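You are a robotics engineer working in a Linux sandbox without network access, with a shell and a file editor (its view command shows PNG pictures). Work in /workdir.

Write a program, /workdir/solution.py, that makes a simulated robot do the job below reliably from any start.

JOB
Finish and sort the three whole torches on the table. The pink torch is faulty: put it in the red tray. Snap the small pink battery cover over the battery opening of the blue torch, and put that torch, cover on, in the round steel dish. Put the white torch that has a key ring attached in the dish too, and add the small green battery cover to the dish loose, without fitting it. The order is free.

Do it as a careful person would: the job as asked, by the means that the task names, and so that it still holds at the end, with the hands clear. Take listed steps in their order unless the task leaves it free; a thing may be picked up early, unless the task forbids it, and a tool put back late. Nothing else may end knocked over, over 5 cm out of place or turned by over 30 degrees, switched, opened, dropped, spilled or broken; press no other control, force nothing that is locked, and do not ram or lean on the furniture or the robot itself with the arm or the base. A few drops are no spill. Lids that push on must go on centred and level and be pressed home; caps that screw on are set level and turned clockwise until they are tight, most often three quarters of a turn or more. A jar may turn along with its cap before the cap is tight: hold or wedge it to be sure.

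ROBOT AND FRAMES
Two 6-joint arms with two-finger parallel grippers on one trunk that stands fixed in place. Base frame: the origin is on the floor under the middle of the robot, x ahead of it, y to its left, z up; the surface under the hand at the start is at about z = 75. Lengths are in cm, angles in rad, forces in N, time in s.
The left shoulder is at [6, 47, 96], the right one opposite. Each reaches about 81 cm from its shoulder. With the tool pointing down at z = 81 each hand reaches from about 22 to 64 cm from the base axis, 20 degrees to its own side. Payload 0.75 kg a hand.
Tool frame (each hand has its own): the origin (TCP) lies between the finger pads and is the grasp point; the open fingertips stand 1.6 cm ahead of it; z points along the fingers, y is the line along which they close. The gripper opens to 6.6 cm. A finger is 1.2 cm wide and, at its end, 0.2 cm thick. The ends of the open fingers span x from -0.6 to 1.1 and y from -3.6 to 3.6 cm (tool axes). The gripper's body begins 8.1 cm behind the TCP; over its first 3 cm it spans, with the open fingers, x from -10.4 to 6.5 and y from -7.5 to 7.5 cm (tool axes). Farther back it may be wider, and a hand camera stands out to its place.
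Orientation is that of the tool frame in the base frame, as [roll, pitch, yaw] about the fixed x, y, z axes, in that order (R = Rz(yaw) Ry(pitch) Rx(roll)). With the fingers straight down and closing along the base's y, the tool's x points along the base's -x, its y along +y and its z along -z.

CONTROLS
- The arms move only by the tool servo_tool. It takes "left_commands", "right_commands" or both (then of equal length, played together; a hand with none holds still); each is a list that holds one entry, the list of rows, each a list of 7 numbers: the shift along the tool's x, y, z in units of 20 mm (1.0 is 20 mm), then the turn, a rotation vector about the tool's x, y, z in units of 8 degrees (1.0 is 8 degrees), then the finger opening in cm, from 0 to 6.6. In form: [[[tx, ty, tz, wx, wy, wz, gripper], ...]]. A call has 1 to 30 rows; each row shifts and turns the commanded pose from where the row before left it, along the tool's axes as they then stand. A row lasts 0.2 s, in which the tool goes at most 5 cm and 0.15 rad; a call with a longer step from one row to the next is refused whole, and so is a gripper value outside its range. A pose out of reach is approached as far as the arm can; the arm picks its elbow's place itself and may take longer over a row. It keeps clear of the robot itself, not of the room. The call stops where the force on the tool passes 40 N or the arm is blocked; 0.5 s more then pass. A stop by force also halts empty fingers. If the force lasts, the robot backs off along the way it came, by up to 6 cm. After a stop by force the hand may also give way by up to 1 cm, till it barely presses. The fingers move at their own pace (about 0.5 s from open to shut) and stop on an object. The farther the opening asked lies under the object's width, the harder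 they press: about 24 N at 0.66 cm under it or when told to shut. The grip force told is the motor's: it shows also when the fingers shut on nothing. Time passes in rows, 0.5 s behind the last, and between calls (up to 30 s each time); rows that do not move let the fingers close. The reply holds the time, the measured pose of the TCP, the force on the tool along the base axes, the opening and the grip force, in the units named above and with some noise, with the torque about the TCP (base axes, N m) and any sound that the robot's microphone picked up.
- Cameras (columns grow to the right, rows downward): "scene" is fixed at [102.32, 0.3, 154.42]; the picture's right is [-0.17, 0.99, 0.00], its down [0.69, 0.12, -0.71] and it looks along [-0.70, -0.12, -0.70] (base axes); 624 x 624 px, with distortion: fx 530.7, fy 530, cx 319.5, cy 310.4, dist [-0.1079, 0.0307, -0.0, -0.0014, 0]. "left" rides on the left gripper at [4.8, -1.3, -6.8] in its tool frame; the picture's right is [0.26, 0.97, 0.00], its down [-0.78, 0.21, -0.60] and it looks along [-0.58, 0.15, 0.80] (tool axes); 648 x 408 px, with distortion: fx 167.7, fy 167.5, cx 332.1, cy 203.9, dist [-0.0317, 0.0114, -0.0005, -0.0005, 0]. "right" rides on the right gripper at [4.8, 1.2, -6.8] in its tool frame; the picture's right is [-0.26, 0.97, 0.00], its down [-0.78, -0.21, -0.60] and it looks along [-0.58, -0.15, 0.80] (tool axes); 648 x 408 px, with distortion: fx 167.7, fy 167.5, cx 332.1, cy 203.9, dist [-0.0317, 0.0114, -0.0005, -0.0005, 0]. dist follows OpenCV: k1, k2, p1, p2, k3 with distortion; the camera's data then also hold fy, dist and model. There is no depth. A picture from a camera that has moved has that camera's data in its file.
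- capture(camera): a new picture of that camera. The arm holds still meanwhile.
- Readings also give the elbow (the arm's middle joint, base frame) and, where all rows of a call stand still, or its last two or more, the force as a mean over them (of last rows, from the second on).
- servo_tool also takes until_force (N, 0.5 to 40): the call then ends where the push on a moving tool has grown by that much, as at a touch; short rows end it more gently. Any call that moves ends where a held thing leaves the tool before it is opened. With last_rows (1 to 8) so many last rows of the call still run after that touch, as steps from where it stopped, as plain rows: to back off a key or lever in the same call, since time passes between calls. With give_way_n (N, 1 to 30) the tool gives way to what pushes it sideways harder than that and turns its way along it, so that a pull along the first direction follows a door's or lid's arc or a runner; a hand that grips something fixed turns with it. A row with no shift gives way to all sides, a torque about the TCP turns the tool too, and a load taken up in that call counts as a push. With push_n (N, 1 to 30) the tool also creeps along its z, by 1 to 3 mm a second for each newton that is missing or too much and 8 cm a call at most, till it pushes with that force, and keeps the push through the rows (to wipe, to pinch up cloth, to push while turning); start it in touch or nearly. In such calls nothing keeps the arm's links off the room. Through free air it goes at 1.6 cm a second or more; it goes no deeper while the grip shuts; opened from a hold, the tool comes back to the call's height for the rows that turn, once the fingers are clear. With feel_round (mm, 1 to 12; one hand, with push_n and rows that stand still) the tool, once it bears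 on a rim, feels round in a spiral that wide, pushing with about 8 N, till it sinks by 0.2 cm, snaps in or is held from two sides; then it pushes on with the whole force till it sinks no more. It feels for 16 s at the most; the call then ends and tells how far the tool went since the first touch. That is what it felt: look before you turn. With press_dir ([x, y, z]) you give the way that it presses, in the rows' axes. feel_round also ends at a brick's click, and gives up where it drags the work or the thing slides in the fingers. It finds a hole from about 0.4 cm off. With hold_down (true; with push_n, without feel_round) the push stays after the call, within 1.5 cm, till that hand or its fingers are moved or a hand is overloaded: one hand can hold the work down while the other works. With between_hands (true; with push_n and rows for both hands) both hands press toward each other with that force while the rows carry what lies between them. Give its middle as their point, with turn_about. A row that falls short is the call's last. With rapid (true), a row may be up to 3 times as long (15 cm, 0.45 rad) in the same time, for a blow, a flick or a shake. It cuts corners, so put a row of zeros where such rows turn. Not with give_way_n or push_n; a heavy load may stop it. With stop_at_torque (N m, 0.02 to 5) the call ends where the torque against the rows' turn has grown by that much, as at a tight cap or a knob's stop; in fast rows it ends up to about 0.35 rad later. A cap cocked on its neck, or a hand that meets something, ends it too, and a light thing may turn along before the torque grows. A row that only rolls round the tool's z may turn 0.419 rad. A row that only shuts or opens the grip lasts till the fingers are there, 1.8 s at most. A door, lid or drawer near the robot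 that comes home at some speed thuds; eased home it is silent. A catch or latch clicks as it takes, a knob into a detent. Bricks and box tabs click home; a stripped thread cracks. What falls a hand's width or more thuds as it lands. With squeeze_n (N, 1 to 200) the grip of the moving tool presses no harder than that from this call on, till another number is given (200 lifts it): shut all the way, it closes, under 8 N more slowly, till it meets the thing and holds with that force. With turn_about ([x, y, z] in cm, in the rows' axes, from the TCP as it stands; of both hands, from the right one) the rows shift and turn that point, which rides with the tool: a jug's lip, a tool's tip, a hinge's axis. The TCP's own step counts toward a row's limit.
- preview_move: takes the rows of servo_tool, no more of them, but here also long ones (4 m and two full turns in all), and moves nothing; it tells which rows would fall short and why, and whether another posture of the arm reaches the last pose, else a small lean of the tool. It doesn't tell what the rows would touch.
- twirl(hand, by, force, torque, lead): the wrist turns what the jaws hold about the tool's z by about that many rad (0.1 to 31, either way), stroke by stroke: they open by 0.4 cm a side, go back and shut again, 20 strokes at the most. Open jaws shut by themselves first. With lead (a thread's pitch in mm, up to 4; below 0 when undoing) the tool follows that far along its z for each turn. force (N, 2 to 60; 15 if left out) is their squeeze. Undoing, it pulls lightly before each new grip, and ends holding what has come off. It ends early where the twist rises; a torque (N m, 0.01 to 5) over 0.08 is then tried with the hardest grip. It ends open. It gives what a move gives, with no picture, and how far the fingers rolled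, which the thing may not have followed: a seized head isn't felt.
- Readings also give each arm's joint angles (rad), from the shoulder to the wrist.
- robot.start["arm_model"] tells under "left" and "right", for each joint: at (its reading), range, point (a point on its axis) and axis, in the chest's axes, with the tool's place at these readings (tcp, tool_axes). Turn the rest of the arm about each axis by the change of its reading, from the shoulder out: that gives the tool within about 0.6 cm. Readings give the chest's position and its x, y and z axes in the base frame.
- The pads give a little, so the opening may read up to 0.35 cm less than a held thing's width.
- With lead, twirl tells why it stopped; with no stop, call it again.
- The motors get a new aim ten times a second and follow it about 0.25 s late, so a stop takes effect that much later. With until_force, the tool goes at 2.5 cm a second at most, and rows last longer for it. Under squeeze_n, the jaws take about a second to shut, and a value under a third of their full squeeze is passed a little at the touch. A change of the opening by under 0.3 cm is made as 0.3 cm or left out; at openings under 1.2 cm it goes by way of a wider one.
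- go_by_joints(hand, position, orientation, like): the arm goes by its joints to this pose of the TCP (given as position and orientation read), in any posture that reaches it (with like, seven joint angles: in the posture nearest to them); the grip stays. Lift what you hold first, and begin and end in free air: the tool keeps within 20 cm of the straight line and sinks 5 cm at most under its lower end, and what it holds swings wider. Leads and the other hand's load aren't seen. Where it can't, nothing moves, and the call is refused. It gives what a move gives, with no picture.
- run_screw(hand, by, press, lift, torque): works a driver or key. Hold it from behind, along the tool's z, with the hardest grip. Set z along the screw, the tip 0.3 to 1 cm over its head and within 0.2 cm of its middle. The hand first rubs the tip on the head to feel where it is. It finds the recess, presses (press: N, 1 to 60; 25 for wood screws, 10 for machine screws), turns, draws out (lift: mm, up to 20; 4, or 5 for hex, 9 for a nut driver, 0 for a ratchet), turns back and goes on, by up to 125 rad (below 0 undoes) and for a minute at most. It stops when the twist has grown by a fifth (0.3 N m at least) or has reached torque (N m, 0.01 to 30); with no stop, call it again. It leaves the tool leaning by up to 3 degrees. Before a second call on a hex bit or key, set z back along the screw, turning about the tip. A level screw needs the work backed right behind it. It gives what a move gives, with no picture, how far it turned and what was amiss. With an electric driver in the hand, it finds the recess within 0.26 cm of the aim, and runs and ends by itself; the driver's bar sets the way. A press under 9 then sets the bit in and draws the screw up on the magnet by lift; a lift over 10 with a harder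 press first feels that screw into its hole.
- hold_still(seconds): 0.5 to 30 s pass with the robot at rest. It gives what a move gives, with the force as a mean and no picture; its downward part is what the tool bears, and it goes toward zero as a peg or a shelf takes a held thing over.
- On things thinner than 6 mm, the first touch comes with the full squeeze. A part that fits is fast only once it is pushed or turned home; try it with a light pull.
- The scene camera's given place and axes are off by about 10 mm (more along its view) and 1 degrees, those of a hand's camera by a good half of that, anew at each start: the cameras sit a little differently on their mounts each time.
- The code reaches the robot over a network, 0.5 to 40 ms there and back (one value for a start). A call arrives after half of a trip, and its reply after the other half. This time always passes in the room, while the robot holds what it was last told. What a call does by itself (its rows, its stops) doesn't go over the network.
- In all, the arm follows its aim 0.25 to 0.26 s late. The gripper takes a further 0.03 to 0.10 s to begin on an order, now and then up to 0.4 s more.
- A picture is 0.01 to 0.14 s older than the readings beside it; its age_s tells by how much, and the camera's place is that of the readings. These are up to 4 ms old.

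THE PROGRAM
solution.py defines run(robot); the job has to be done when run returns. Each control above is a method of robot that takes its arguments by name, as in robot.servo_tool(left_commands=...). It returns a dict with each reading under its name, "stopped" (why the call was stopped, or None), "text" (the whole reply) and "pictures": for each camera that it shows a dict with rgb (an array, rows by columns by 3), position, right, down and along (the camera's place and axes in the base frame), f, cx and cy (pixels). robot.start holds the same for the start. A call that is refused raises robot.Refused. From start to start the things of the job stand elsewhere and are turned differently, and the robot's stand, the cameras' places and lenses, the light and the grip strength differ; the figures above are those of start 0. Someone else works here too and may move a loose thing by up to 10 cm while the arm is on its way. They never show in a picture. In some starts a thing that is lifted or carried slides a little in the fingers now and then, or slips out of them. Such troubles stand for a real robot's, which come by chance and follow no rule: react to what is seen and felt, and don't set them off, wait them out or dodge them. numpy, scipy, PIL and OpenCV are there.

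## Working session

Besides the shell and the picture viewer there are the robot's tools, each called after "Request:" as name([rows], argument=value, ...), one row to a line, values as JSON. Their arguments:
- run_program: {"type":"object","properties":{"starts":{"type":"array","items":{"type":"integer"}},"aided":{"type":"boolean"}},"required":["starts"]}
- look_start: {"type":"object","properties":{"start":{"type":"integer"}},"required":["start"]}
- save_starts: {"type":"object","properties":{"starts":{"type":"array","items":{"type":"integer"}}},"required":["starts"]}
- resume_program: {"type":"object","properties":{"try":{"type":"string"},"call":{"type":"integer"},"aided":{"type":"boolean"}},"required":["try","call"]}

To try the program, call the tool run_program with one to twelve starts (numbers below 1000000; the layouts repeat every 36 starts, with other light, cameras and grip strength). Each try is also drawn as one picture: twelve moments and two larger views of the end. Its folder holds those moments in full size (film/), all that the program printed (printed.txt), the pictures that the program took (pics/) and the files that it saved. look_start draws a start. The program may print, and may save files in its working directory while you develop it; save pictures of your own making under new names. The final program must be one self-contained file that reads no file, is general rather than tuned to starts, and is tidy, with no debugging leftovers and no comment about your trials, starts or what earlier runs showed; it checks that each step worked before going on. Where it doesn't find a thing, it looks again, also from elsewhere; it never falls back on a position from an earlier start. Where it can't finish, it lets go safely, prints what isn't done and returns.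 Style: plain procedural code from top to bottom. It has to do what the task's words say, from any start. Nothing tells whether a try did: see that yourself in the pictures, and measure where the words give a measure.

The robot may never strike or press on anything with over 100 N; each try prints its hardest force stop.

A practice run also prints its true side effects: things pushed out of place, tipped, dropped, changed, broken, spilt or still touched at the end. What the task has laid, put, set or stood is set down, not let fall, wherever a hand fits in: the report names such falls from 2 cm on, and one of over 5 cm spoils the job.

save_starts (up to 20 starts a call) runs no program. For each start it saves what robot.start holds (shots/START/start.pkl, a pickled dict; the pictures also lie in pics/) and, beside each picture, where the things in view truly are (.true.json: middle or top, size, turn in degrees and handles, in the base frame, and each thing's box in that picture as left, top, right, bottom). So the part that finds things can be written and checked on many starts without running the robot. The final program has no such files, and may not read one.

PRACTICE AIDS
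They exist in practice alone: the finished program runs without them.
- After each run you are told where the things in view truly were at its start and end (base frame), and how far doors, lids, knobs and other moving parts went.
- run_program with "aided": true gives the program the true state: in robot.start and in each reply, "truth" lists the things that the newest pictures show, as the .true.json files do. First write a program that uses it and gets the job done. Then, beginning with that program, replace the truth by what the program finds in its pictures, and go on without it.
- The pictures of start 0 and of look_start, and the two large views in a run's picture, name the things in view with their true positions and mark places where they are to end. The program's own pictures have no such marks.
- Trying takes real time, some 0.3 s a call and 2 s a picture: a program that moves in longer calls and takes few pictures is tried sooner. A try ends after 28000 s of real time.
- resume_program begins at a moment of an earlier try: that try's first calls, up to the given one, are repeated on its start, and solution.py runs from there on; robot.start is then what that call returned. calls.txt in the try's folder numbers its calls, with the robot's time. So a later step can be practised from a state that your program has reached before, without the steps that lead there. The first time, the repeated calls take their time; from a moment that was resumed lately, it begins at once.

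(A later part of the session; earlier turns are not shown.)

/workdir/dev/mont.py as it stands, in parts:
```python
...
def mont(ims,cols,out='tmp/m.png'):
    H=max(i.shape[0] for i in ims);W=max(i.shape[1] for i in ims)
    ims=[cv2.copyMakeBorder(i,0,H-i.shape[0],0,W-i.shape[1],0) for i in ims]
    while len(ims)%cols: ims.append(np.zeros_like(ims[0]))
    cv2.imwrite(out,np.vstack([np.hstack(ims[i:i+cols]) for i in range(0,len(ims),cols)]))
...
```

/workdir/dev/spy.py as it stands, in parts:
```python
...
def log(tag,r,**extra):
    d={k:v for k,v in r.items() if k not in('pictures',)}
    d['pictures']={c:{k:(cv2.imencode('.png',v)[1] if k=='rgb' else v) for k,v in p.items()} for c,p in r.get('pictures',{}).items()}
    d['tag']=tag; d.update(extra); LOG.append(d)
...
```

```bash
cd /workdir/dev; cat act.py job.py spy.py; cat ../mk.sh; cat util.py; cat replay.txt
```

```text
# ---------------------------------------------------------------- finding, taking and setting down

def is_taken_for_another(world, thing, pose):
    """Whether a sighting is rather another thing, or a place where a close look has twice found nothing."""
    for other in world["things"].values():
        if other is not thing and other["pose"] is not None and "waist" in other and "waist" in thing:
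            if other["length"] >= thing["length"] and np.linalg.norm(other["pose"][:2, 3] - pose[:2, 3]) < 2.2:
                return other["colour"] == thing["colour"] or thing["colour"] == "white"
    return sum(np.linalg.norm(place - pose[:2, 3]) < 2 for place in thing["misses"]) >= 2


def sight(world, view, thing, middle=(46, -3), reach=(29, 47)):
    """Takes the thing's pose from a picture; tells whether it was there."""
    for merit, pose in search(view, thing, middle, reach):
        if merit > 0.62 and not is_taken_for_another(world, thing, pose):
            thing["pose"] = pose
            return True
    return False


def find(world, thing):
    """Looks for a thing all over the table: with the scene camera, then with the hands from several places."""
    free = [arm for arm in world["arms"] if not arm["load"]]
    for arm in free:
        park(arm)
    if sight(world, scene_view(world), thing):
        return True
    for arm in free:
        side = 1 if arm["side"] == "left" else -1
        for x, y in ((30, 26), (48, 22), (48, 4), (30, 6)):
            move(arm, hand([x, y * side, 98], -0.5 * side))
            if sight(world, look(world, arm), thing, (x + 6, (y - 3) * side), 17):
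                park(arm)
                return True
        park(arm)
    thing["pose"] = None
    return False


def confirm(world, arm, thing):
    """Measures a thing from close above; forgets its pose if it isn't where it was thought to be."""
    view = look(world, arm)
    if is_on_lens(thing["pose"]):
        pose, merit = refit(view, thing, thing["pose"])
    else:
        merit, pose = identify(view, thing, thing["pose"][:2, 3])
    trace("confirm", thing["name"], round(merit, 2), view["located"], pose)
    if merit < 0.6:
        thing["misses"].append(thing["pose"][:2, 3])
    thing["pose"] = pose if merit >= 0.6 else None
    return thing["pose"] is not None


def withdraw(arm):
    """Backs the open fingers away from where they are."""
    now = tool_pose(arm)
    if not move(arm, backed(now, 4), raised(backed(now, 6), 3)):
        move(arm, raised(tool_pose(arm), 8))


def still_holds(arm):
    """Whether the load is still between the fingers; if not, the hand is cleared and the thing counts as lost."""
    load = arm["load"]
    if load and arm["opening"] > 0.6 * load["width"]:
        load["thing"]["pose"] = tool_pose(arm) @ load["pose"]
        return True
    if load:
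        trace("lost", load["thing"]["name"], arm["opening"])
        load["thing"]["pose"], arm["load"] = None, None
        set_grip(arm, 1.5)
        withdraw(arm)
    return False


def pick(world, arm, thing, styles):
    """Takes a thing in the best of the styles, looking at it again and again on the way; tells whether it is held."""
    for other in world["arms"]:
        if other is not arm and not other["load"]:
            park(other)
    for glance in range(3):
        grip = best_grip(arm, thing, thing["pose"], styles, obstacles(world, thing))[1]
        if grip is None:
            return False
        hover = backed(thing["pose"] @ grip["tool"], HOVER)
        if glance and np.linalg.norm(gap(tool_pose(arm), hover) * [1, 1, 1, 10, 10, 10]) < 2.5:
            break
        arm["grip"] = grip["opening"]
        if not (move(arm, hover) and confirm(world, arm, thing)):
            return False
    trace("pick", arm["side"], thing["name"], np.degrees(grip["style"][1:]), grip["style"][0], round(grip["width"], 2))
    arm["grip"] = grip["opening"]
    for back in (3.5, 0.9 if thing["flat"] else 0.4):
        through = settle(arm, backed(thing["pose"] @ grip["tool"], back), moves=2)
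        view = look(world, arm)
        pose, share = refit(view, thing, thing["pose"])
        trace(" near", through, view["located"], round(share, 2), pose)
        if not through or share < 0.4 or np.linalg.norm(pose[:3, 3] - thing["pose"][:3, 3]) > 0.8:
            thing["pose"] = None
            withdraw(arm)
            return False
        thing["pose"] = pose
    tool = thing["pose"] @ grip["tool"]
    if thing["flat"]:
        settle(arm, raised(tool, 0.4), moves=2)
        move(arm, raised(tool, -0.3))
    else:
        settle(arm, tool, 0.1)
    trace(" at", gap(tool_pose(arm), tool))
    return take_hold(arm, thing, grip)


def take_hold(arm, thing, grip):
    """Shuts the fingers, which squares the thing up between them; tells whether they stand as wide as it is."""
    slip = gap(inv(grip["tool"]), inv(tool_pose(arm)) @ thing["pose"]) * [1, 0, 1, 0, 1, 0]
    set_grip(arm, 0)
    arm["load"] = dict(grip, thing=thing, pose=nudged(inv(grip["tool"]), slip))
    trace(" shut", arm["opening"], round(grip["width"], 2), slip)
    if abs(arm["opening"] + 0.15 - grip["width"]) > 0.15 + 0.25 * grip["width"]:
        let_go(arm)
        thing["pose"] = None
    return still_holds(arm)


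def let_go(arm):
    set_grip(arm, arm["opening"] + 0.7)
    arm["load"] = None
    withdraw(arm)


def measure_load(world, arm, shape=None, image=bright_blue):
    """Looks, and finds how the load has slid and pivoted between the pads; returns the share of its outline found."""
    load, view = arm["load"], look(world, arm)
    pivot = 0.02 if load["thing"]["flat"] else 0.15
    pose, share = fit_pose(shape or load["thing"]["shape"], load["pose"], [dict(view, pose=arm["mount"])], image,
                           [0.4, 0.03, 0.15, 0.002, pivot, 0.004], (10, 5, 3, 2, 2))
    trace(" load", view["located"], round(share, 2), gap(inv(load["tool"]), pose))
    if share > 0.5:
        load["pose"] = pose
    return share


def carry_over(arm, goal):
    """Lifts the load and carries it to above a tool pose; tells whether it got there in the fingers."""
    lifted = [raised(pose, max(TABLE + CARRY - lowest_point(arm["load"], pose), 0)) for pose in (tool_pose(arm), goal)]
    through = move(arm, *lifted)
    return still_holds(arm) and through


def lower_onto(world, arm, pose, shape=None):
    """Carries the load to a pose on the table and keeps hold of it; tells whether it got there."""
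    if pose is None or not carry_over(arm, pose @ inv(arm["load"]["pose"])):
        return False
    for height in (1.0, 0.05):
        measure_load(world, arm, shape)
        settle(arm, raised(pose @ inv(arm["load"]["pose"]), height), 0.1)
        if not still_holds(arm):
            return False
    return True


def set_down(world, arm, places):
    """Sets the load down at the best of some places, or else right below; tells whether that went as planned."""
    load = arm["load"]
    pose = place_on_table(world, arm, places)
    trace("set down", load["thing"]["name"], pose)
    planned = lower_onto(world, arm, pose)
    if arm["load"]:
        if not planned:
            move(arm, raised(tool_pose(arm), TABLE + 0.3 - lowest_point(load, tool_pose(arm))))
            load["thing"]["pose"] = None
        set_grip(arm, arm["opening"] + 0.4)
        let_go(arm)
    load["thing"]["misses"] = []
    return planned


def put_back(world, arm):
    """Frees a hand."""
    if still_holds(arm):
        set_down(world, arm, table_places(world, arm["load"]["thing"], arm["load"]["rest"]))


def easiest_arm(world, thing, arms, styles):
    """The cost of taking a thing where it is, and the arm that does it best."""
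    tree = obstacles(world, thing)
    return min(((best_grip(arm, thing, thing["pose"], styles, tree)[0], arm) for arm in arms), key=lambda pair: pair[0])


def bring_in_reach(world, thing, arms, styles, places):
    """Sees to it that one of these arms can take a thing in one of these styles: where that is awkward, it is
    first moved to the best of places(). Returns that arm, or None."""
    any_style = COVER_STYLES if thing["flat"] else TORCH_STYLES
    for moved in range(3):
        if thing["pose"] is None and not find(world, thing):
            return None
        cost, arm = easiest_arm(world, thing, arms, styles)
        helping_cost, helper = easiest_arm(world, thing, world["arms"], any_style)
        trace("reach", thing["name"], round(cost, 1), round(helping_cost, 1))
        if cost < min(helping_cost + 4 * (moved + 1), OUT_OF_REACH):
            return arm
        if not (pick(world, helper, thing, any_style) and set_down(world, helper, places())):
            return None
    return None


def put_in(world, arm, vessel, aside):
    """Sets the load down in a vessel, which is looked at again just before; tells whether it was let go there."""
    thing, goal = arm["load"]["thing"], None
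    for _ in range(4):
        if vessel["pose"] is None and not find(world, vessel):
            return False
        goal, known = place_in_vessel(world, arm, vessel, aside), vessel["pose"]
        trace("put in", thing["name"], goal)
        if goal is None or not carry_over(arm, goal):
            return False
        if not sight(world, scene_view(world), vessel, known[:2, 3], 13):
            carry_over(arm, frame([*(MIDDLE - goal[:2, 3]), 0]) @ goal)
            vessel["pose"] = None
        elif np.linalg.norm(vessel["pose"][:2, 3] - known[:2, 3]) < 0.6:
            break
        if not still_holds(arm):
            return False
    else:
        return False
    look(world, arm)
    move(arm, raised(goal, 3.8), raised(goal, 1.2))
    look(world, arm)
    settle(arm, goal, 0.25, 2)
    if not still_holds(arm):
        return False
    trace(" at", gap(tool_pose(arm), goal))
    let_go(arm)
    return True


# ---------------------------------------------------------------- fitting the cover
# The right hand (the holder) keeps the torch standing on the table and watches; the left one (the placer)
# lays the cover on the opening, lets go of it and presses it home with its shut fingertips.

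def cover_is_on(world):
    """The cover snaps as it goes home and pops as it comes off."""
    sounds = [word for line in world["sounds"] for word in line.replace(",", " ").split() if word in ("snap", "pop")]
    return sounds[-1:] == ["snap"]


def work_places(world):
    """Poses in which the torch can stand while one hand holds it and the other fetches and presses the cover."""
    placer, holder = world["arms"]
    torch, cover = world["things"]["blue torch"], world["things"]["pink cover"]
    holding, placing = make_grip(torch, STANDING, FROM_TAIL[0]), make_grip(cover, cover["pose"], FROM_SQUARE_END[0])
    holder_points, placer_points = hand_points(holding["opening"]), hand_points(placing["opening"])
    fetching = cKDTree(np.vstack([carry(backed(cover["pose"] @ placing["tool"], back), placer_points)
                                  for back in (0, HOVER)]))

    def rate(pose, tree):
        held, pressed = pose @ holding["tool"], frame([-1, 0, -2.5]) @ pose @ SEAT @ placing["tool"]
        body = np.vstack([carry(pose, TORCH["skin"]), carry(held, holder_points)])
        return (pose_cost(holder, held, holder_points, tree) + pose_cost(placer, pressed, placer_points, tree)
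                + 0.5 * crowding(tree, body, 2.0) + crowding(fetching, body, 4.0) + abs(heading(pose) - np.pi / 2)
                + 0.2 * max(pose[1, 3] + 5 - cover["pose"][1, 3], 0))

    return [(cost, pose) for cost, pose in table_places(world, torch, STANDING, np.radians([60, 75, 90, 105]), rate)[:40]
            if joints_for(holder, pose @ holding["tool"]) is not None
            and joints_for(placer, pose @ SEAT @ placing["tool"]) is not None]


def brace_torch(world, holder):
    """Takes the blue torch by its tail and presses it lightly onto the table at a good place to work."""
    torch = world["things"]["blue torch"]
    if not (bring_in_reach(world, torch, [holder], FROM_TAIL, lambda: work_places(world))
            and pick(world, holder, torch, FROM_TAIL)):
        return False
    places = work_places(world)
    trace("work", places[0][0], places[0][1])
    if not any(cost < places[0][0] + 1.5 and np.abs(gap(pose, torch["pose"]) * [1, 1, 1, 8, 8, 8]).max() < 0.8
               for cost, pose in places):
        if not lower_onto(world, holder, place_on_table(world, holder, places), OPEN_TORCH):
            return False
    move(holder, raised(tool_pose(holder), -0.4))
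    send(holder, [raised(holder["aim"], -0.4)] * 2)
    return measure_load(world, holder, OPEN_TORCH) > 0.6 and still_holds(holder)


def cover_on_torch(holder, guess):
    """The cover's pose in the torch's frame as the holder's camera sees it, or None."""
    view = snap_view(holder)
    view["pose"] = inv(holder["load"]["pose"]) @ holder["mount"]
    pose, share = fit_pose(COVER, guess, [view], pinkness, [0.4, 0.4, 0.005, 0.002, 0.002, 0.08], (8, 4, 2, 2))
    trace(" cover", round(share, 2), gap(SEAT, guess), gap(SEAT, pose))
    return pose if share > 0.3 else None


def lay_cover(world, holder, placer):
    """Lowers the held cover onto the opening and lets go of it there; returns its pose on the torch, or None."""
    torch, aim = holder["load"]["thing"]["pose"], SEAT
    for height in (1.2, 0.6, 0.25, 0.15, 0.15, 0.15):
        goal = torch @ frame([0, 0, height]) @ aim @ inv(placer["load"]["pose"])
        if height > 1:
            settle(placer, goal, 0.1, 2)
            measure_load(world, placer, image=pinkness)
        else:
            creep(placer, goal)
        if not (still_holds(placer) and still_holds(holder)):
            return None
        believed = inv(torch) @ tool_pose(placer) @ placer["load"]["pose"]
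        seen = cover_on_torch(holder, believed)
        if seen is None:
            return None
        placer["drift"][:3] += torch[:3, :3] @ (seen[:3, 3] - believed[:3, 3])
        if height < 0.3 and np.linalg.norm(gap(aim, seen)[:2]) < 0.1:
            break
    send(placer, [raised(placer["aim"], -0.15), raised(placer["aim"], -0.3)])
    set_grip(placer, placer["opening"] + 0.6)
    placer["load"] = None
    move(placer, raised(tool_pose(placer), 1.2))
    return cover_on_torch(holder, frame(seen[:3, 3] * [1, 1, 0] + SEAT[:3, 3] * [0, 0, 1]))


def press_cover(world, holder, placer, seen):
    """Presses the loose cover home with the shut fingertips."""
    torch, facing = holder["load"]["thing"]["pose"], tool_pose(placer)[:3, :3]
    touching = frame(carry(torch @ seen, [0, 0, 0.38]) - facing @ [-0.5, 0, TIP], facing)
    set_grip(placer, 0)
    settle(placer, raised(touching, 0.5))
    creep(placer, raised(touching, 0.1))
    jacobian = forward(placer["chain"], placer["joints"])[1]
    down = jacobian @ (jacobian[2] / [1, 1, 1, 0.3, 0.3, 0.3])
    down /= -down[2]
    for _ in range(10):
        through = send(placer, [nudged(placer["aim"], down * depth) for depth in (0.15, 0.3, 0.45)])
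        seen = cover_on_torch(holder, seen)
        trace(" press", placer["force"], placer["read"][:3, 3], holder["read"][:3, 3])
        if cover_is_on(world) or not through or seen is None or placer["force"][2] > 27:
            break
    move(placer, raised(tool_pose(placer), 1.5))


def fit_cover(world):
    """One try at snapping the pink cover on. If it works, the holder is left with the torch in its fingers."""
    placer, holder = world["arms"]
    torch, cover = world["things"]["blue torch"], world["things"]["pink cover"]
    if (bring_in_reach(world, cover, [placer], FROM_SQUARE_END,
                       lambda: table_places(world, cover, np.eye(4), np.radians([90])))
            and brace_torch(world, holder) and pick(world, placer, cover, FROM_SQUARE_END)
            and carry_over(placer, torch["pose"] @ frame([4, 0, 1.8]) @ SEAT @ inv(placer["load"]["pose"]))):
        measure_load(world, placer, image=pinkness)
        save(world, "ahead")  # trace
        seen = lay_cover(world, holder, placer)
        if seen is not None:
            press_cover(world, holder, placer, seen)
        cover["pose"] = None
    put_back(world, placer)
    park(placer)
    if not cover_is_on(world):
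        raise Done  # trace


# ---------------------------------------------------------------- the job

def deliver(world, thing, vessel, aside):
    """One try at bringing a thing into a vessel."""
    if vessel["pose"] is None and not find(world, vessel):
        return False
    arm = next((arm for arm in world["arms"] if arm["load"]), None)
    if arm is None:
        distances = [np.linalg.norm(vessel["pose"][:2, 3] - arm["chain"]["points"][0, :2]) for arm in world["arms"]]
        arms = [arm for arm, distance in zip(world["arms"], distances) if distance <= max(min(distances), 56)]
        styles = COVER_STYLES if thing["flat"] else TORCH_STYLES
        arm = bring_in_reach(world, thing, arms, styles, lambda: table_places(world, thing, rest_of(thing, thing["pose"])))
        if arm is None or not pick(world, arm, thing, styles):
            return False
    if put_in(world, arm, vessel, aside):
        return True
    put_back(world, arm)
    return False


def run(robot):
    sounds = []
    world = {"robot": robot, "sounds": sounds, "things": make_things(),
             "arms": [make_arm(robot, side, sounds) for side in ("left", "right")]}
    survey(world)
    things, view = world["things"], scene_view(world)
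    for thing in things.values():
        sight(world, view, thing)
        trace(thing["name"], thing["pose"])
    for name, vessel, aside in (("pink torch", "tray", 0), ("green cover", "dish", 0), ("white torch", "dish", 1.8),
                                ("blue torch", "dish", -2.0)):
        for _ in range(4):
            if name == "blue torch" and not cover_is_on(world):
                fit_cover(world)
            if (name != "blue torch" or cover_is_on(world)) and deliver(world, things[name], things[vessel], aside):
                break
    for arm in world["arms"]:
        put_back(world, arm)
        park(arm)


# ---- development only
import pickle, time, os, traceback
np.set_printoptions(suppress=True,linewidth=220,precision=2)
LOG=[]; OUT=open('trace.txt','w'); QUIET=[0]
def fmt(a):
    if isinstance(a,tuple): return ' '.join(map(fmt,a))
    if isinstance(a,np.ndarray) and a.shape==(4,4): return '<%s %s>'%(a[:3,3],np.degrees(Rotation.from_matrix(a[:3,:3]).as_euler('xyz')).round(0))
    if isinstance(a,np.ndarray) and a.shape==(6,): return str(np.r_[a[:3],np.degrees(a[3:]).round(1)])
    return str(a)
def trace(*a): print(len(LOG)-1,*map(fmt,a),file=OUT,flush=True)
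def log(tag,r,**extra):
    d={k:v for k,v in r.items() if k not in('pictures',)}
    d['pictures']={c:{k:(cv2.imencode('.png',v)[1] if k=='rgb' else v) for k,v in p.items()} for c,p in r.get('pictures',{}).items()}
    d['tag']=tag; d.update(extra); LOG.append(d)
def unlog(d):
    r={k:v for k,v in d.items() if k not in('tag','args')}
    r['pictures']={c:{k:(cv2.imdecode(v,cv2.IMREAD_COLOR) if k=='rgb' else v) for k,v in p.items()} for c,p in d['pictures'].items()}
    return r
class Spy:
    def __init__(s,robot):
        s.robot=robot; s.start=robot.start; s.Refused=robot.Refused; s.old=[]
        if robot.start['clock']>0.5 and 'FRESH' not in globals():
            d,n=open('/workdir/dev/replay.txt').read().split(); s.old=pickle.load(open(f'/workdir/runs/{d}/log.pkl','rb'))[:int(n)+1]; s.start=unlog(s.old[0])
        log('start',s.start)
    def __getattr__(s,name):
        def f(**k):
            if len(LOG)<len(s.old):
                d=s.old[len(LOG)]; r=unlog(d)
                if d['tag']!=name or repr(d['args'])!=repr(k): trace('MISMATCH',name,d['tag'])
                if d['tag']!=name: raise RuntimeError('replay')
            else: r=getattr(s.robot,name)(**k)
            log(name,r,args=k)
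            ex=[l for l in r['text'].split('\n') if not l.startswith(('left_','right_','chest','clock','left joints','right joints','taken','stops so far'))]
            if ex: trace('!!',' | '.join(ex)[:200])
            if r.get('truth') and name=='capture' and k['camera']!='scene':
                p=np.array(r['pictures'][k['camera']]['position'][:2])
                t=[(t['name'][:3],*t['centre'],t['yaw'],t['tilt']) for t in r['truth'] if t['name'] in('covered torch','torch','battery cover') and np.linalg.norm(p-t['centre'][:2])<11]
                if t: trace('      T',t)
            return r
        return f
VIEWS={}; WORLD=[]
_look,_survey,_run=look,survey,run
def look(world,arm):
    v=_look(world,arm); VIEWS[len(LOG)-1]=dict(pose=v['pose'],mount=arm['mount'],located=v['located'],load=arm['load'] and arm['load']['pose']); return v
def survey(world):
    _survey(world); WORLD.append(world); trace('map',len(world['map']))
def run(robot):
    t=time.time()
    try: _run(Spy(robot))
    except Done: pass
    except Exception: traceback.print_exc(); traceback.print_exc(file=OUT)
    trace('real time',round(time.time()-t))
    pickle.dump(LOG,open('log.pkl','wb'))
    pickle.dump(dict(views=VIEWS,map=[{k:w[k] for k in('rgb','lens','dist','pose','given')} for w in WORLD[0]['map']] if WORLD else None),open('views.pkl','wb'))
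class Done(Exception): pass
def save(world,name):
    rb=world['robot']; world['robot']=None
    for a in world['arms']: a['robot']=None
    w=dict(world,things={k:{f:t[f] for f in('pose','misses')} for k,t in world['things'].items()},arms=[dict(a,load=a['load'] and dict(a['load'],thing=a['load']['thing']['name'])) for a in world['arms']],map=[{k:w[k] for k in('rgb','lens','dist','pose','given')} for w in world['map']])
    pickle.dump(w,open(name+'.pkl','wb')); world['robot']=rb
    for a in world['arms']: a['robot']=rb
    trace('STATE',name)
def restore(robot,path):
    w=pickle.load(open('/workdir/runs/'+path+'.pkl','rb')); w['robot']=robot; T=make_things()
    for k,t in T.items(): t.update(w['things'][k])
    w['things']=T
    for a in w['arms']:
        a['robot']=robot
        if a['load']: a['load']['thing']=T[a['load']['thing']]
    WORLD.append(w); return w
#!/bin/bash
cd /workdir/dev; cat geo.py kin.py arm.py reg.py fing.py shape.py models.py col.py find.py see.py plan.py act.py job.py spy.py ${1:+$1.py} > ../solution.py; cd ..; python -m py_compile solution.py
import pickle, json, sys, time, glob, os
import numpy as np, cv2
np.set_printoptions(suppress=True,linewidth=220,precision=3)
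sys.path.insert(0,'/workdir/dev')
from mont import mont
def load_log(d):
    L=pickle.load(open(d+'/log.pkl','rb'))
    for r in L:
        for c,p in r['pictures'].items(): p['rgb']=cv2.imdecode(p['rgb'],cv2.IMREAD_COLOR)
    return L
def load_start(i): return pickle.load(open(f'/workdir/shots/{i}/start.pkl','rb'))
def truth(i):
    T={}
    for c in ['scene','left','right']:
        for t in json.load(open(f'/workdir/shots/{i}/pics/000_{c}.true.json'))['things']:
            n=t['name']
            if n=='torch': n='white' if t['tilt']>50 else 'pink'
            if n=='covered torch': n='blue'
            if n=='battery cover': n='pc' if t['centre'][1]>-3 and t['yaw']==90 else 'gc'
            n={'steel parts dish':'dish','red reject tray':'tray'}.get(n,n)
            T.setdefault(n,t)
    return T
def use(*names):
    g=sys._getframe(1).f_globals
    for n in names: exec(compile(open(f'/workdir/dev/{n}.py').read(),n+'.py','exec'),g)
def deg(s): return np.r_[s[:3],np.degrees(s[3:6])].round(2)
022_start0 171
```

```bash
cd /workdir; cat runs/030_start12/trace.txt | cut -c1-220; ls runs/030_start12
```

```text
24       T [('bat', 26.5, -19.2, 75.2, 7.0, 0)]
27 map 7
28 dish <[ 47.69 -19.25  75.  ] [-0.  1. -0.]>
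28 tray <[29.1  20.03 75.  ] [ -0.  -0. 102.]>
28 pink torch <[53.49 11.81 76.5 ] [  0.   7. 140.]>
28 blue torch <[41.9  -4.12 76.5 ] [ 0.  7. 97.]>
28 white torch <[ 69.93 -27.77  76.2 ] [-97.  -0. -67.]>
28 pink cover <[40.02  4.69 75.  ] [-0.  0. 91.]>
28 green cover <[ 26.84 -19.35  75.  ] [  -0.    1. -172.]>
28 reach pink torch 0.6 0.6
31       T [('tor', 53.6, 12.0, 76.5, 139.0, 7)]
31 confirm pink torch 0.85 True <[53.57 11.79 76.47] [ -0.   7. 139.]>
31 pick left pink torch [-15.   0.] 1 2.36
34       T [('tor', 53.6, 12.0, 76.5, 139.0, 7)]
34  near True True 0.97 <[53.6  11.76 76.43] [ -1.   6. 140.]>
37       T [('tor', 53.6, 12.0, 76.5, 139.0, 7)]
37  near True True 0.82 <[53.6  11.76 76.42] [ -1.   7. 140.]>
38  at [ 0.08  0.03  0.04 -0.3   0.1  -0.  ]
39  shut 2.19 2.36 [-0.05  0.   -0.02  0.   -0.1  -0.  ]
39 put in pink torch <[29.76 19.38 77.67] [180.  10. 135.]>
44 put in pink torch <[29.76 19.37 77.67] [180.  10. 135.]>
48 put in pink torch <[29.75 19.37 77.67] [180.  10. 135.]>
52 put in pink torch <[29.76 19.38 77.67] [180.  10. 135.]>
55 set down pink torch <[32.  -2.  76.5] [  0.   7. 120.]>
57       T [('tor', 31.9, -1.4, 80.2, 120.0, 12)]
57  load True 0.46 [ 0.05 -0.03  0.01  0.   -1.1  -0.1 ]
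61       T [('tor', 31.7, -1.7, 77.5, 121.0, 12)]
61  load True 0.57 [ 0.06 -0.03  0.01  0.   -1.   -0.1 ]
69 reach pink torch 0.7 0.5
72       T [('tor', 33.4, -0.6, 76.2, 121.0, 101)]
72 confirm pink torch 0.78 True <[33.5  -0.78 76.19] [ 98.  -1. 119.]>
72 pick left pink torch [-15.   0.] 1 3.27
75       T [('tor', 33.4, -0.6, 76.2, 121.0, 101), ('bat', 40.0, 5.0, 75.2, 90.0, 0)]
75  near True True 0.76 <[33.52 -0.85 76.16] [ 98.  -2. 120.]>
78       T [('tor', 33.4, -0.6, 76.2, 121.0, 101), ('bat', 40.0, 5.0, 75.2, 90.0, 0)]
78  near True True 0.69 <[33.52 -0.85 76.15] [ 98.  -2. 120.]>
81  at [-0.13  0.16 -0.07  0.1   0.    0.2 ]
82  shut 3.04 3.27 [ 0.22 -0.    0.02 -0.    0.1  -0.  ]
82 put in pink torch <[30.05 19.23 77.37] [180.   4. 135.]>
86 put in pink torch <[30.04 19.22 77.37] [180.   4. 135.]>
90 put in pink torch <[30.05 19.23 77.37] [180.   4. 135.]>
94 put in pink torch <[30.04 19.23 77.37] [180.   4. 135.]>
97 set down pink torch <[32.  -2.  76.2] [ 97.   0. 120.]>
99       T [('tor', 31.8, -1.4, 80.4, 121.0, 104)]
99  load True 0.55 [ 0.25  0.01 -0.12  0.    0.3   0.1 ]
103       T [('tor', 31.8, -1.8, 77.3, 120.0, 105)]
103  load True 0.56 [ 0.26  0.02 -0.1   0.    0.1   0.2 ]
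112 reach pink torch 0.7 0.5
115       T [('tor', 31.9, -1.7, 76.2, 120.0, 101)]
115 confirm pink torch 0.77 True <[32.01 -1.89 76.19] [ 97.  -1. 119.]>
115 pick left pink torch [-15.   0.] 1 3.27
118       T [('tor', 31.9, -1.7, 76.2, 120.0, 101)]
118  near True True 0.79 <[32.03 -1.95 76.16] [ 98.  -2. 119.]>
121       T [('tor', 31.9, -1.7, 76.2, 120.0, 101)]
121  near True True 0.69 <[32.03 -1.95 76.15] [ 98.  -2. 119.]>
124  at [-0.14 -0.04  0.01  0.   -0.    0.3 ]
125  shut 3.03 3.27 [ 0.03 -0.   -0.02 -0.    0.   -0.  ]
125 put in pink torch <[29.92 19.36 77.32] [180.   4. 135.]>
129 put in pink torch <[29.91 19.36 77.32] [180.   4. 135.]>
133 put in pink torch <[29.91 19.35 77.32] [180.   4. 135.]>
137 put in pink torch <[29.91 19.36 77.32] [180.   4. 135.]>
140 set down pink torch <[32.  -2.  76.2] [ 97.   0. 120.]>
142       T [('tor', 31.9, -1.1, 80.4, 121.0, 101)]
142  load True 0.59 [ 0.08  0.03 -0.12  0.   -1.7   0.2 ]
146       T [('tor', 31.9, -1.8, 77.3, 120.0, 102)]
146  load True 0.65 [ 0.09  0.04 -0.11  0.   -2.3   0.3 ]
154 reach pink torch 0.7 0.5
157       T [('tor', 31.9, -1.6, 76.2, 121.0, 101)]
157 confirm pink torch 0.77 True <[31.99 -1.8  76.19] [ 97.  -1. 119.]>
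157 pick left pink torch [-15.   0.] 1 3.27
160       T [('tor', 31.9, -1.6, 76.2, 121.0, 101)]
160  near True True 0.79 <[32.04 -1.88 76.16] [ 97.  -2. 120.]>
163       T [('tor', 31.9, -1.6, 76.2, 121.0, 101)]
163  near True True 0.69 <[32.05 -1.9  76.15] [ 98.  -2. 120.]>
166  at [ 0.21 -0.05  0.28 -0.4  -0.2  -0.1 ]
167  shut 2.92 3.27 [-0.21  0.   -0.23  0.   -0.4   0.  ]
167 put in pink torch <[29.76 19.51 77.07] [180.   4. 135.]>
171 put in pink torch <[29.75 19.52 77.07] [180.   4. 135.]>
175 put in pink torch <[29.75 19.51 77.07] [180.   4. 135.]>
179 put in pink torch <[29.75 19.52 77.07] [180.   4. 135.]>
182 set down pink torch <[32.  -2.  76.2] [ 97.   0. 120.]>
184       T [('tor', 31.7, -1.3, 80.3, 120.0, 107)]
184  load True 0.34 [-0.45 -0.01 -0.29  0.    2.2   0.1 ]
188       T [('tor', 31.9, -1.6, 77.5, 120.0, 107)]
188  load True 0.35 [-0.45 -0.01 -0.29  0.    2.1   0.1 ]
194 reach green cover 0.3 0.3
198       T [('bat', 26.5, -19.2, 75.2, 7.0, 0)]
198 confirm green cover 0.87 True <[ 26.87 -19.36  74.98] [0. 1. 7.]>
198 pick right green cover [0. 0.] -1 1.27
201       T [('bat', 26.5, -19.2, 75.2, 7.0, 0)]
201  near True True 0.91 <[ 26.87 -19.35  74.96] [0. 2. 7.]>
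204       T [('bat', 26.5, -19.2, 75.2, 7.0, 0)]
204  near True True 0.96 <[ 26.86 -19.38  74.95] [1. 2. 7.]>
207  at [ 0.05 -0.04  0.09 -0.2  -0.2   0.4 ]
208  shut 1.09 1.27 [-0.05 -0.   -0.09  0.   -0.2  -0.  ]
208 put in green cover <[ 47.29 -19.49  77.09] [ 179.    9. -150.]>
211       T [('bat', 47.1, -19.2, 80.1, 29.0, 14)]
213       T [('bat', 47.4, -19.3, 77.3, 29.0, 14)]
214  at [-0.04  0.05  0.06 -0.    0.3  -0.4 ]
216 reach white torch 3.1 3.1
218       T [('tor', 69.9, -27.9, 76.2, -69.0, 100)]
218 confirm white torch 0.87 True <[ 69.98 -27.74  76.19] [-97.  -1. -67.]>
218 pick right white torch [ 0. 26.] 1 3.12
221       T [('tor', 69.9, -27.9, 76.2, -69.0, 100)]
221  near True True 0.9 <[ 69.99 -27.75  76.17] [-98.  -1. -67.]>
224       T [('tor', 69.9, -27.9, 76.2, -69.0, 100)]
224  near True True 0.87 <[ 70.01 -27.73  76.14] [-97.  -0. -66.]>
227  at [-0.09 -0.07 -0.04  0.    0.3  -0.1 ]
228  shut 2.75 3.12 [ 0.03  0.   -0.01 -0.   -0.1   0.  ]
228 put in white torch <[ 47.31 -16.99  78.69] [-170.    8. -134.]>
232       T [('bat', 47.5, -19.3, 75.6, 29.0, 0), ('tor', 46.7, -18.1, 82.2, -136.0, 120)]
234       T [('bat', 47.5, -19.3, 75.6, 29.0, 0), ('tor', 46.8, -17.7, 78.8, -137.0, 121)]
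236 lost white torch 1.46
241 reach white torch 100.0 3.5
244 confirm white torch 0.49 True <[61.78  9.06 76.19] [98. -0. 38.]>
247 reach white torch 100.0 3.5
250 confirm white torch 0.43 True <[61.24  8.79 76.19] [98. -0. 28.]>
264       T [('tor', 28.9, -26.9, 95.4, -151.0, 166)]
265 reach white torch 0.7 0.7
266 !! heard: thud
268       T [('bat', 49.9, -21.3, 75.6, 52.0, 0)]
268 confirm white torch 0.43 True <[ 48.61 -19.22  76.2 ] [ -97.   -0. -122.]>
268 reach pink cover 0.5 0.3
268 reach blue torch 5.1 0.5
270       T [('cov', 41.9, -3.9, 76.5, 96.0, 7)]
270 confirm blue torch 0.88 True <[41.97 -4.15 76.51] [ 0.  7. 97.]>
270 pick right blue torch [0. 0.] -1 2.36
273       T [('cov', 41.9, -3.9, 76.5, 96.0, 7)]
273  near True True 1.0 <[41.95 -4.17 76.51] [-0.  7. 96.]>
276       T [('cov', 41.9, -3.9, 76.5, 96.0, 7)]
276  near True True 0.94 <[41.95 -4.17 76.51] [-0.  7. 96.]>
279  at [-0.01  0.05  0.16  0.2   0.    0.1 ]
280  shut 2.18 2.36 [-0.05  0.   -0.17  0.   -0.2  -0.  ]
280 set down blue torch <[ 30.  -12.   76.5] [ 0.  7. 90.]>
282       T [('cov', 29.9, -11.9, 81.5, 91.0, 8)]
282  load True 0.61 [ 0.01  0.01 -0.28 -0.    0.3  -0.  ]
285       T [('cov', 29.7, -11.7, 77.4, 91.0, 8)]
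285  load True 0.7 [ 0.02  0.01 -0.29 -0.    0.6  -0.1 ]
290 reach blue torch 0.6 0.1
293       T [('cov', 32.2, -11.8, 76.2, 87.0, 105)]
293 confirm blue torch 0.37 True <[ 31.2  -12.73  76.2 ] [ 97.  -0. 142.]>
293 real time 573
calls.txt
film
film.png
log.pkl
pics
printed.txt
solution.py
trace.txt
views.pkl
```

View /workdir/runs/030_start12/film.png

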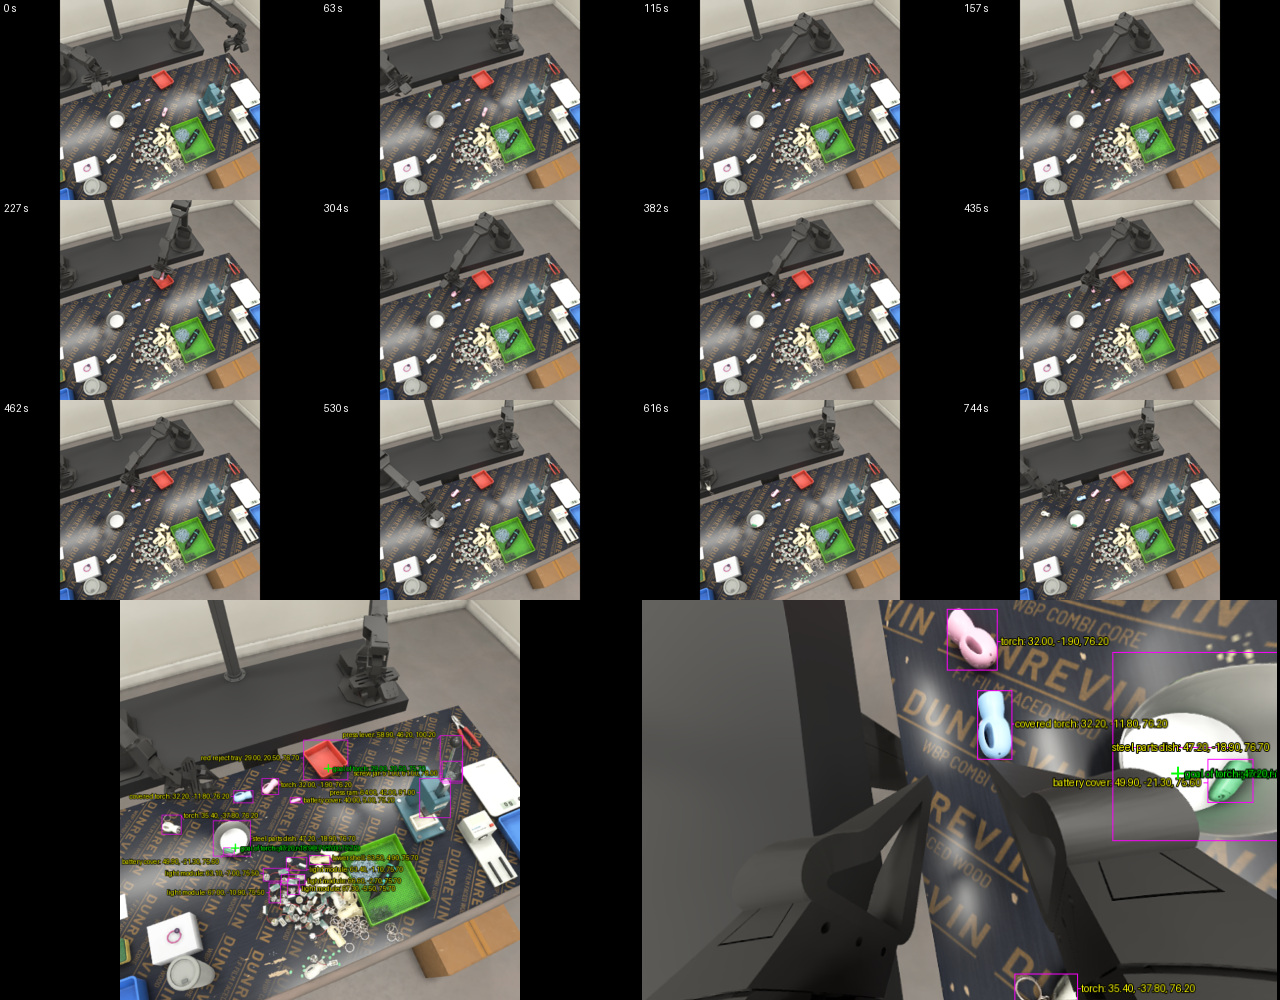

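```bash
cd /workdir; sed -n 38,60p runs/030_start12/calls.txt | cut -c1-200; sed -n 225,240p runs/030_start12/calls.txt | cut -c1-200; ls runs/030_start12/pics | head -80 | tr '\n' ' '; cat dev/mont.py dev/crop.py
```

```text
38 98.7 s servo_tool
39 100.0 s servo_tool
40 106.8 s servo_tool
41 108.2 s servo_tool
42 108.2 s capture
43 114.6 s servo_tool
44 114.6 s capture
45 121.4 s servo_tool
46 121.4 s capture
47 127.8 s servo_tool
48 127.9 s capture
49 134.6 s servo_tool
50 134.6 s capture
51 141.0 s servo_tool
52 141.1 s capture
53 147.8 s servo_tool
54 147.9 s capture
55 154.3 s servo_tool
56 156.5 s servo_tool
57 156.6 s capture
58 159.1 s servo_tool
59 160.6 s servo_tool
60 162.3 s servo_tool
225 558.3 s servo_tool
226 559.9 s servo_tool
227 561.4 s servo_tool
228 562.8 s servo_tool
229 569.6 s servo_tool
230 570.3 s servo_tool
231 570.4 s capture
232 570.8 s capture
233 573.4 s servo_tool
234 573.4 s capture
235 575.6 s servo_tool
236 577.1 s servo_tool
237 578.8 s servo_tool
238 581.3 s servo_tool
239 587.9 s servo_tool
240 589.4 s servo_tool
000_left.json 000_left.png 000_right.json 000_right.png 000_scene.json 000_scene.png 009_left.json 009_left.png 011_left.json 011_left.png 014_left.json 014_left.png 016_left.json 016_left.png 019_left.json 019_left.png 024_right.json 024_right.png 026_right.json 026_right.png 029_right.json 029_right.png 031_right.json 031_right.png 034_right.json 034_right.png 036_scene.json 036_scene.png 040_left.json 040_left.png 044_left.json 044_left.png 048_left.json 048_left.png 054_scene.json 054_scene.png 057_scene.json 057_scene.png 060_scene.json 060_scene.png 063_scene.json 063_scene.png 065_scene.json 065_scene.png 067_scene.json 067_scene.png 069_scene.json 069_scene.png 073_left.json 073_left.png 077_left.json 077_left.png 087_scene.json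 087_scene.png 091_left.json 091_left.png 094_left.json 094_left.png 097_left.json 097_left.png 104_scene.json 104_scene.png 106_scene.json 106_scene.png 108_scene.json 108_scene.png 110_scene.json 110_scene.png 112_scene.json 112_scene.png 114_scene.json 114_scene.png 116_scene.json 116_scene.png 119_left.json 119_left.png 124_left.json 124_left.png 134_scene.json 134_scene.png import sys,cv2,numpy as np
def mont(ims,cols,out='tmp/m.png'):
    H=max(i.shape[0] for i in ims);W=max(i.shape[1] for i in ims)
    ims=[cv2.copyMakeBorder(i,0,H-i.shape[0],0,W-i.shape[1],0) for i in ims]
    while len(ims)%cols: ims.append(np.zeros_like(ims[0]))
    cv2.imwrite(out,np.vstack([np.hstack(ims[i:i+cols]) for i in range(0,len(ims),cols)]))
if __name__=='__main__':
    ims=[]
    for f in sys.argv[2:]:
        i=cv2.imread(f); cv2.putText(i,f.split('/')[-1],(2,14),0,0.5,(0,255,255),1); ims.append(i)
    mont(ims,int(sys.argv[1]))
import sys,glob; sys.path.insert(0,'/workdir/dev')
from util import *
d=glob.glob('runs/'+sys.argv[1]+'*')[0]; w=int(sys.argv[2]); ims=[]
for n in sys.argv[3:]:
    for f in (sorted(glob.glob(d+'/pics/*.png'))[slice(*[int(x) if x else None for x in n.split(':')])] if ':' in n else glob.glob(d+'/pics/%03d_*.png'%int(n))):
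        i=cv2.imread(f)
        if 'scene' not in f and w:
            c=(332,190); i=cv2.copyMakeBorder(i,100,100,0,0,0)[c[1]+100-w//2:c[1]+100+w//2,c[0]-w//2:c[0]+w//2]; i=cv2.resize(i,(400,400),interpolation=cv2.INTER_CUBIC)
        cv2.putText(i,f.split('/')[-1],(2,14),0,0.5,(0,255,255),1); ims.append(i)
mont(ims,4 if w else 3)
```

```bash
cd /workdir; cat > tmp/v.py <<'E'
import sys,glob; sys.path.insert(0,'/workdir/dev')
from util import *
# usage: v.py rundir cols call[:x0,y0,w] ...   (call index as in trace)
d=glob.glob('runs/'+sys.argv[1]+'*')[0]; L=pickle.load(open(d+'/log.pkl','rb')); ims=[]
for a in sys.argv[3:]:
    n,*c=a.split(':'); r=L[int(n)]
    for cam,p in r['pictures'].items():
        i=cv2.imdecode(p['rgb'],cv2.IMREAD_COLOR)[...,::-1].copy()
        if c:
            x,y,w=map(int,c[0].split(',')); i=cv2.copyMakeBorder(i,400,400,400,400,0)[y+400-w//2:y+400+w//2,x+400-w//2:x+400+w//2]; i=cv2.resize(i,(420,420),interpolation=cv2.INTER_CUBIC)
        cv2.putText(i,f'{n} {cam}',(2,14),0,0.5,(0,255,255),1); ims.append(i)
mont(ims,int(sys.argv[2]))
E
python tmp/v.py 030_start12 3 42:320,240,200 44:320,240,200 231:180,370,200 232:332,200,408 234:332,200,408 241:180,370,200
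```

```text
(no output)
```

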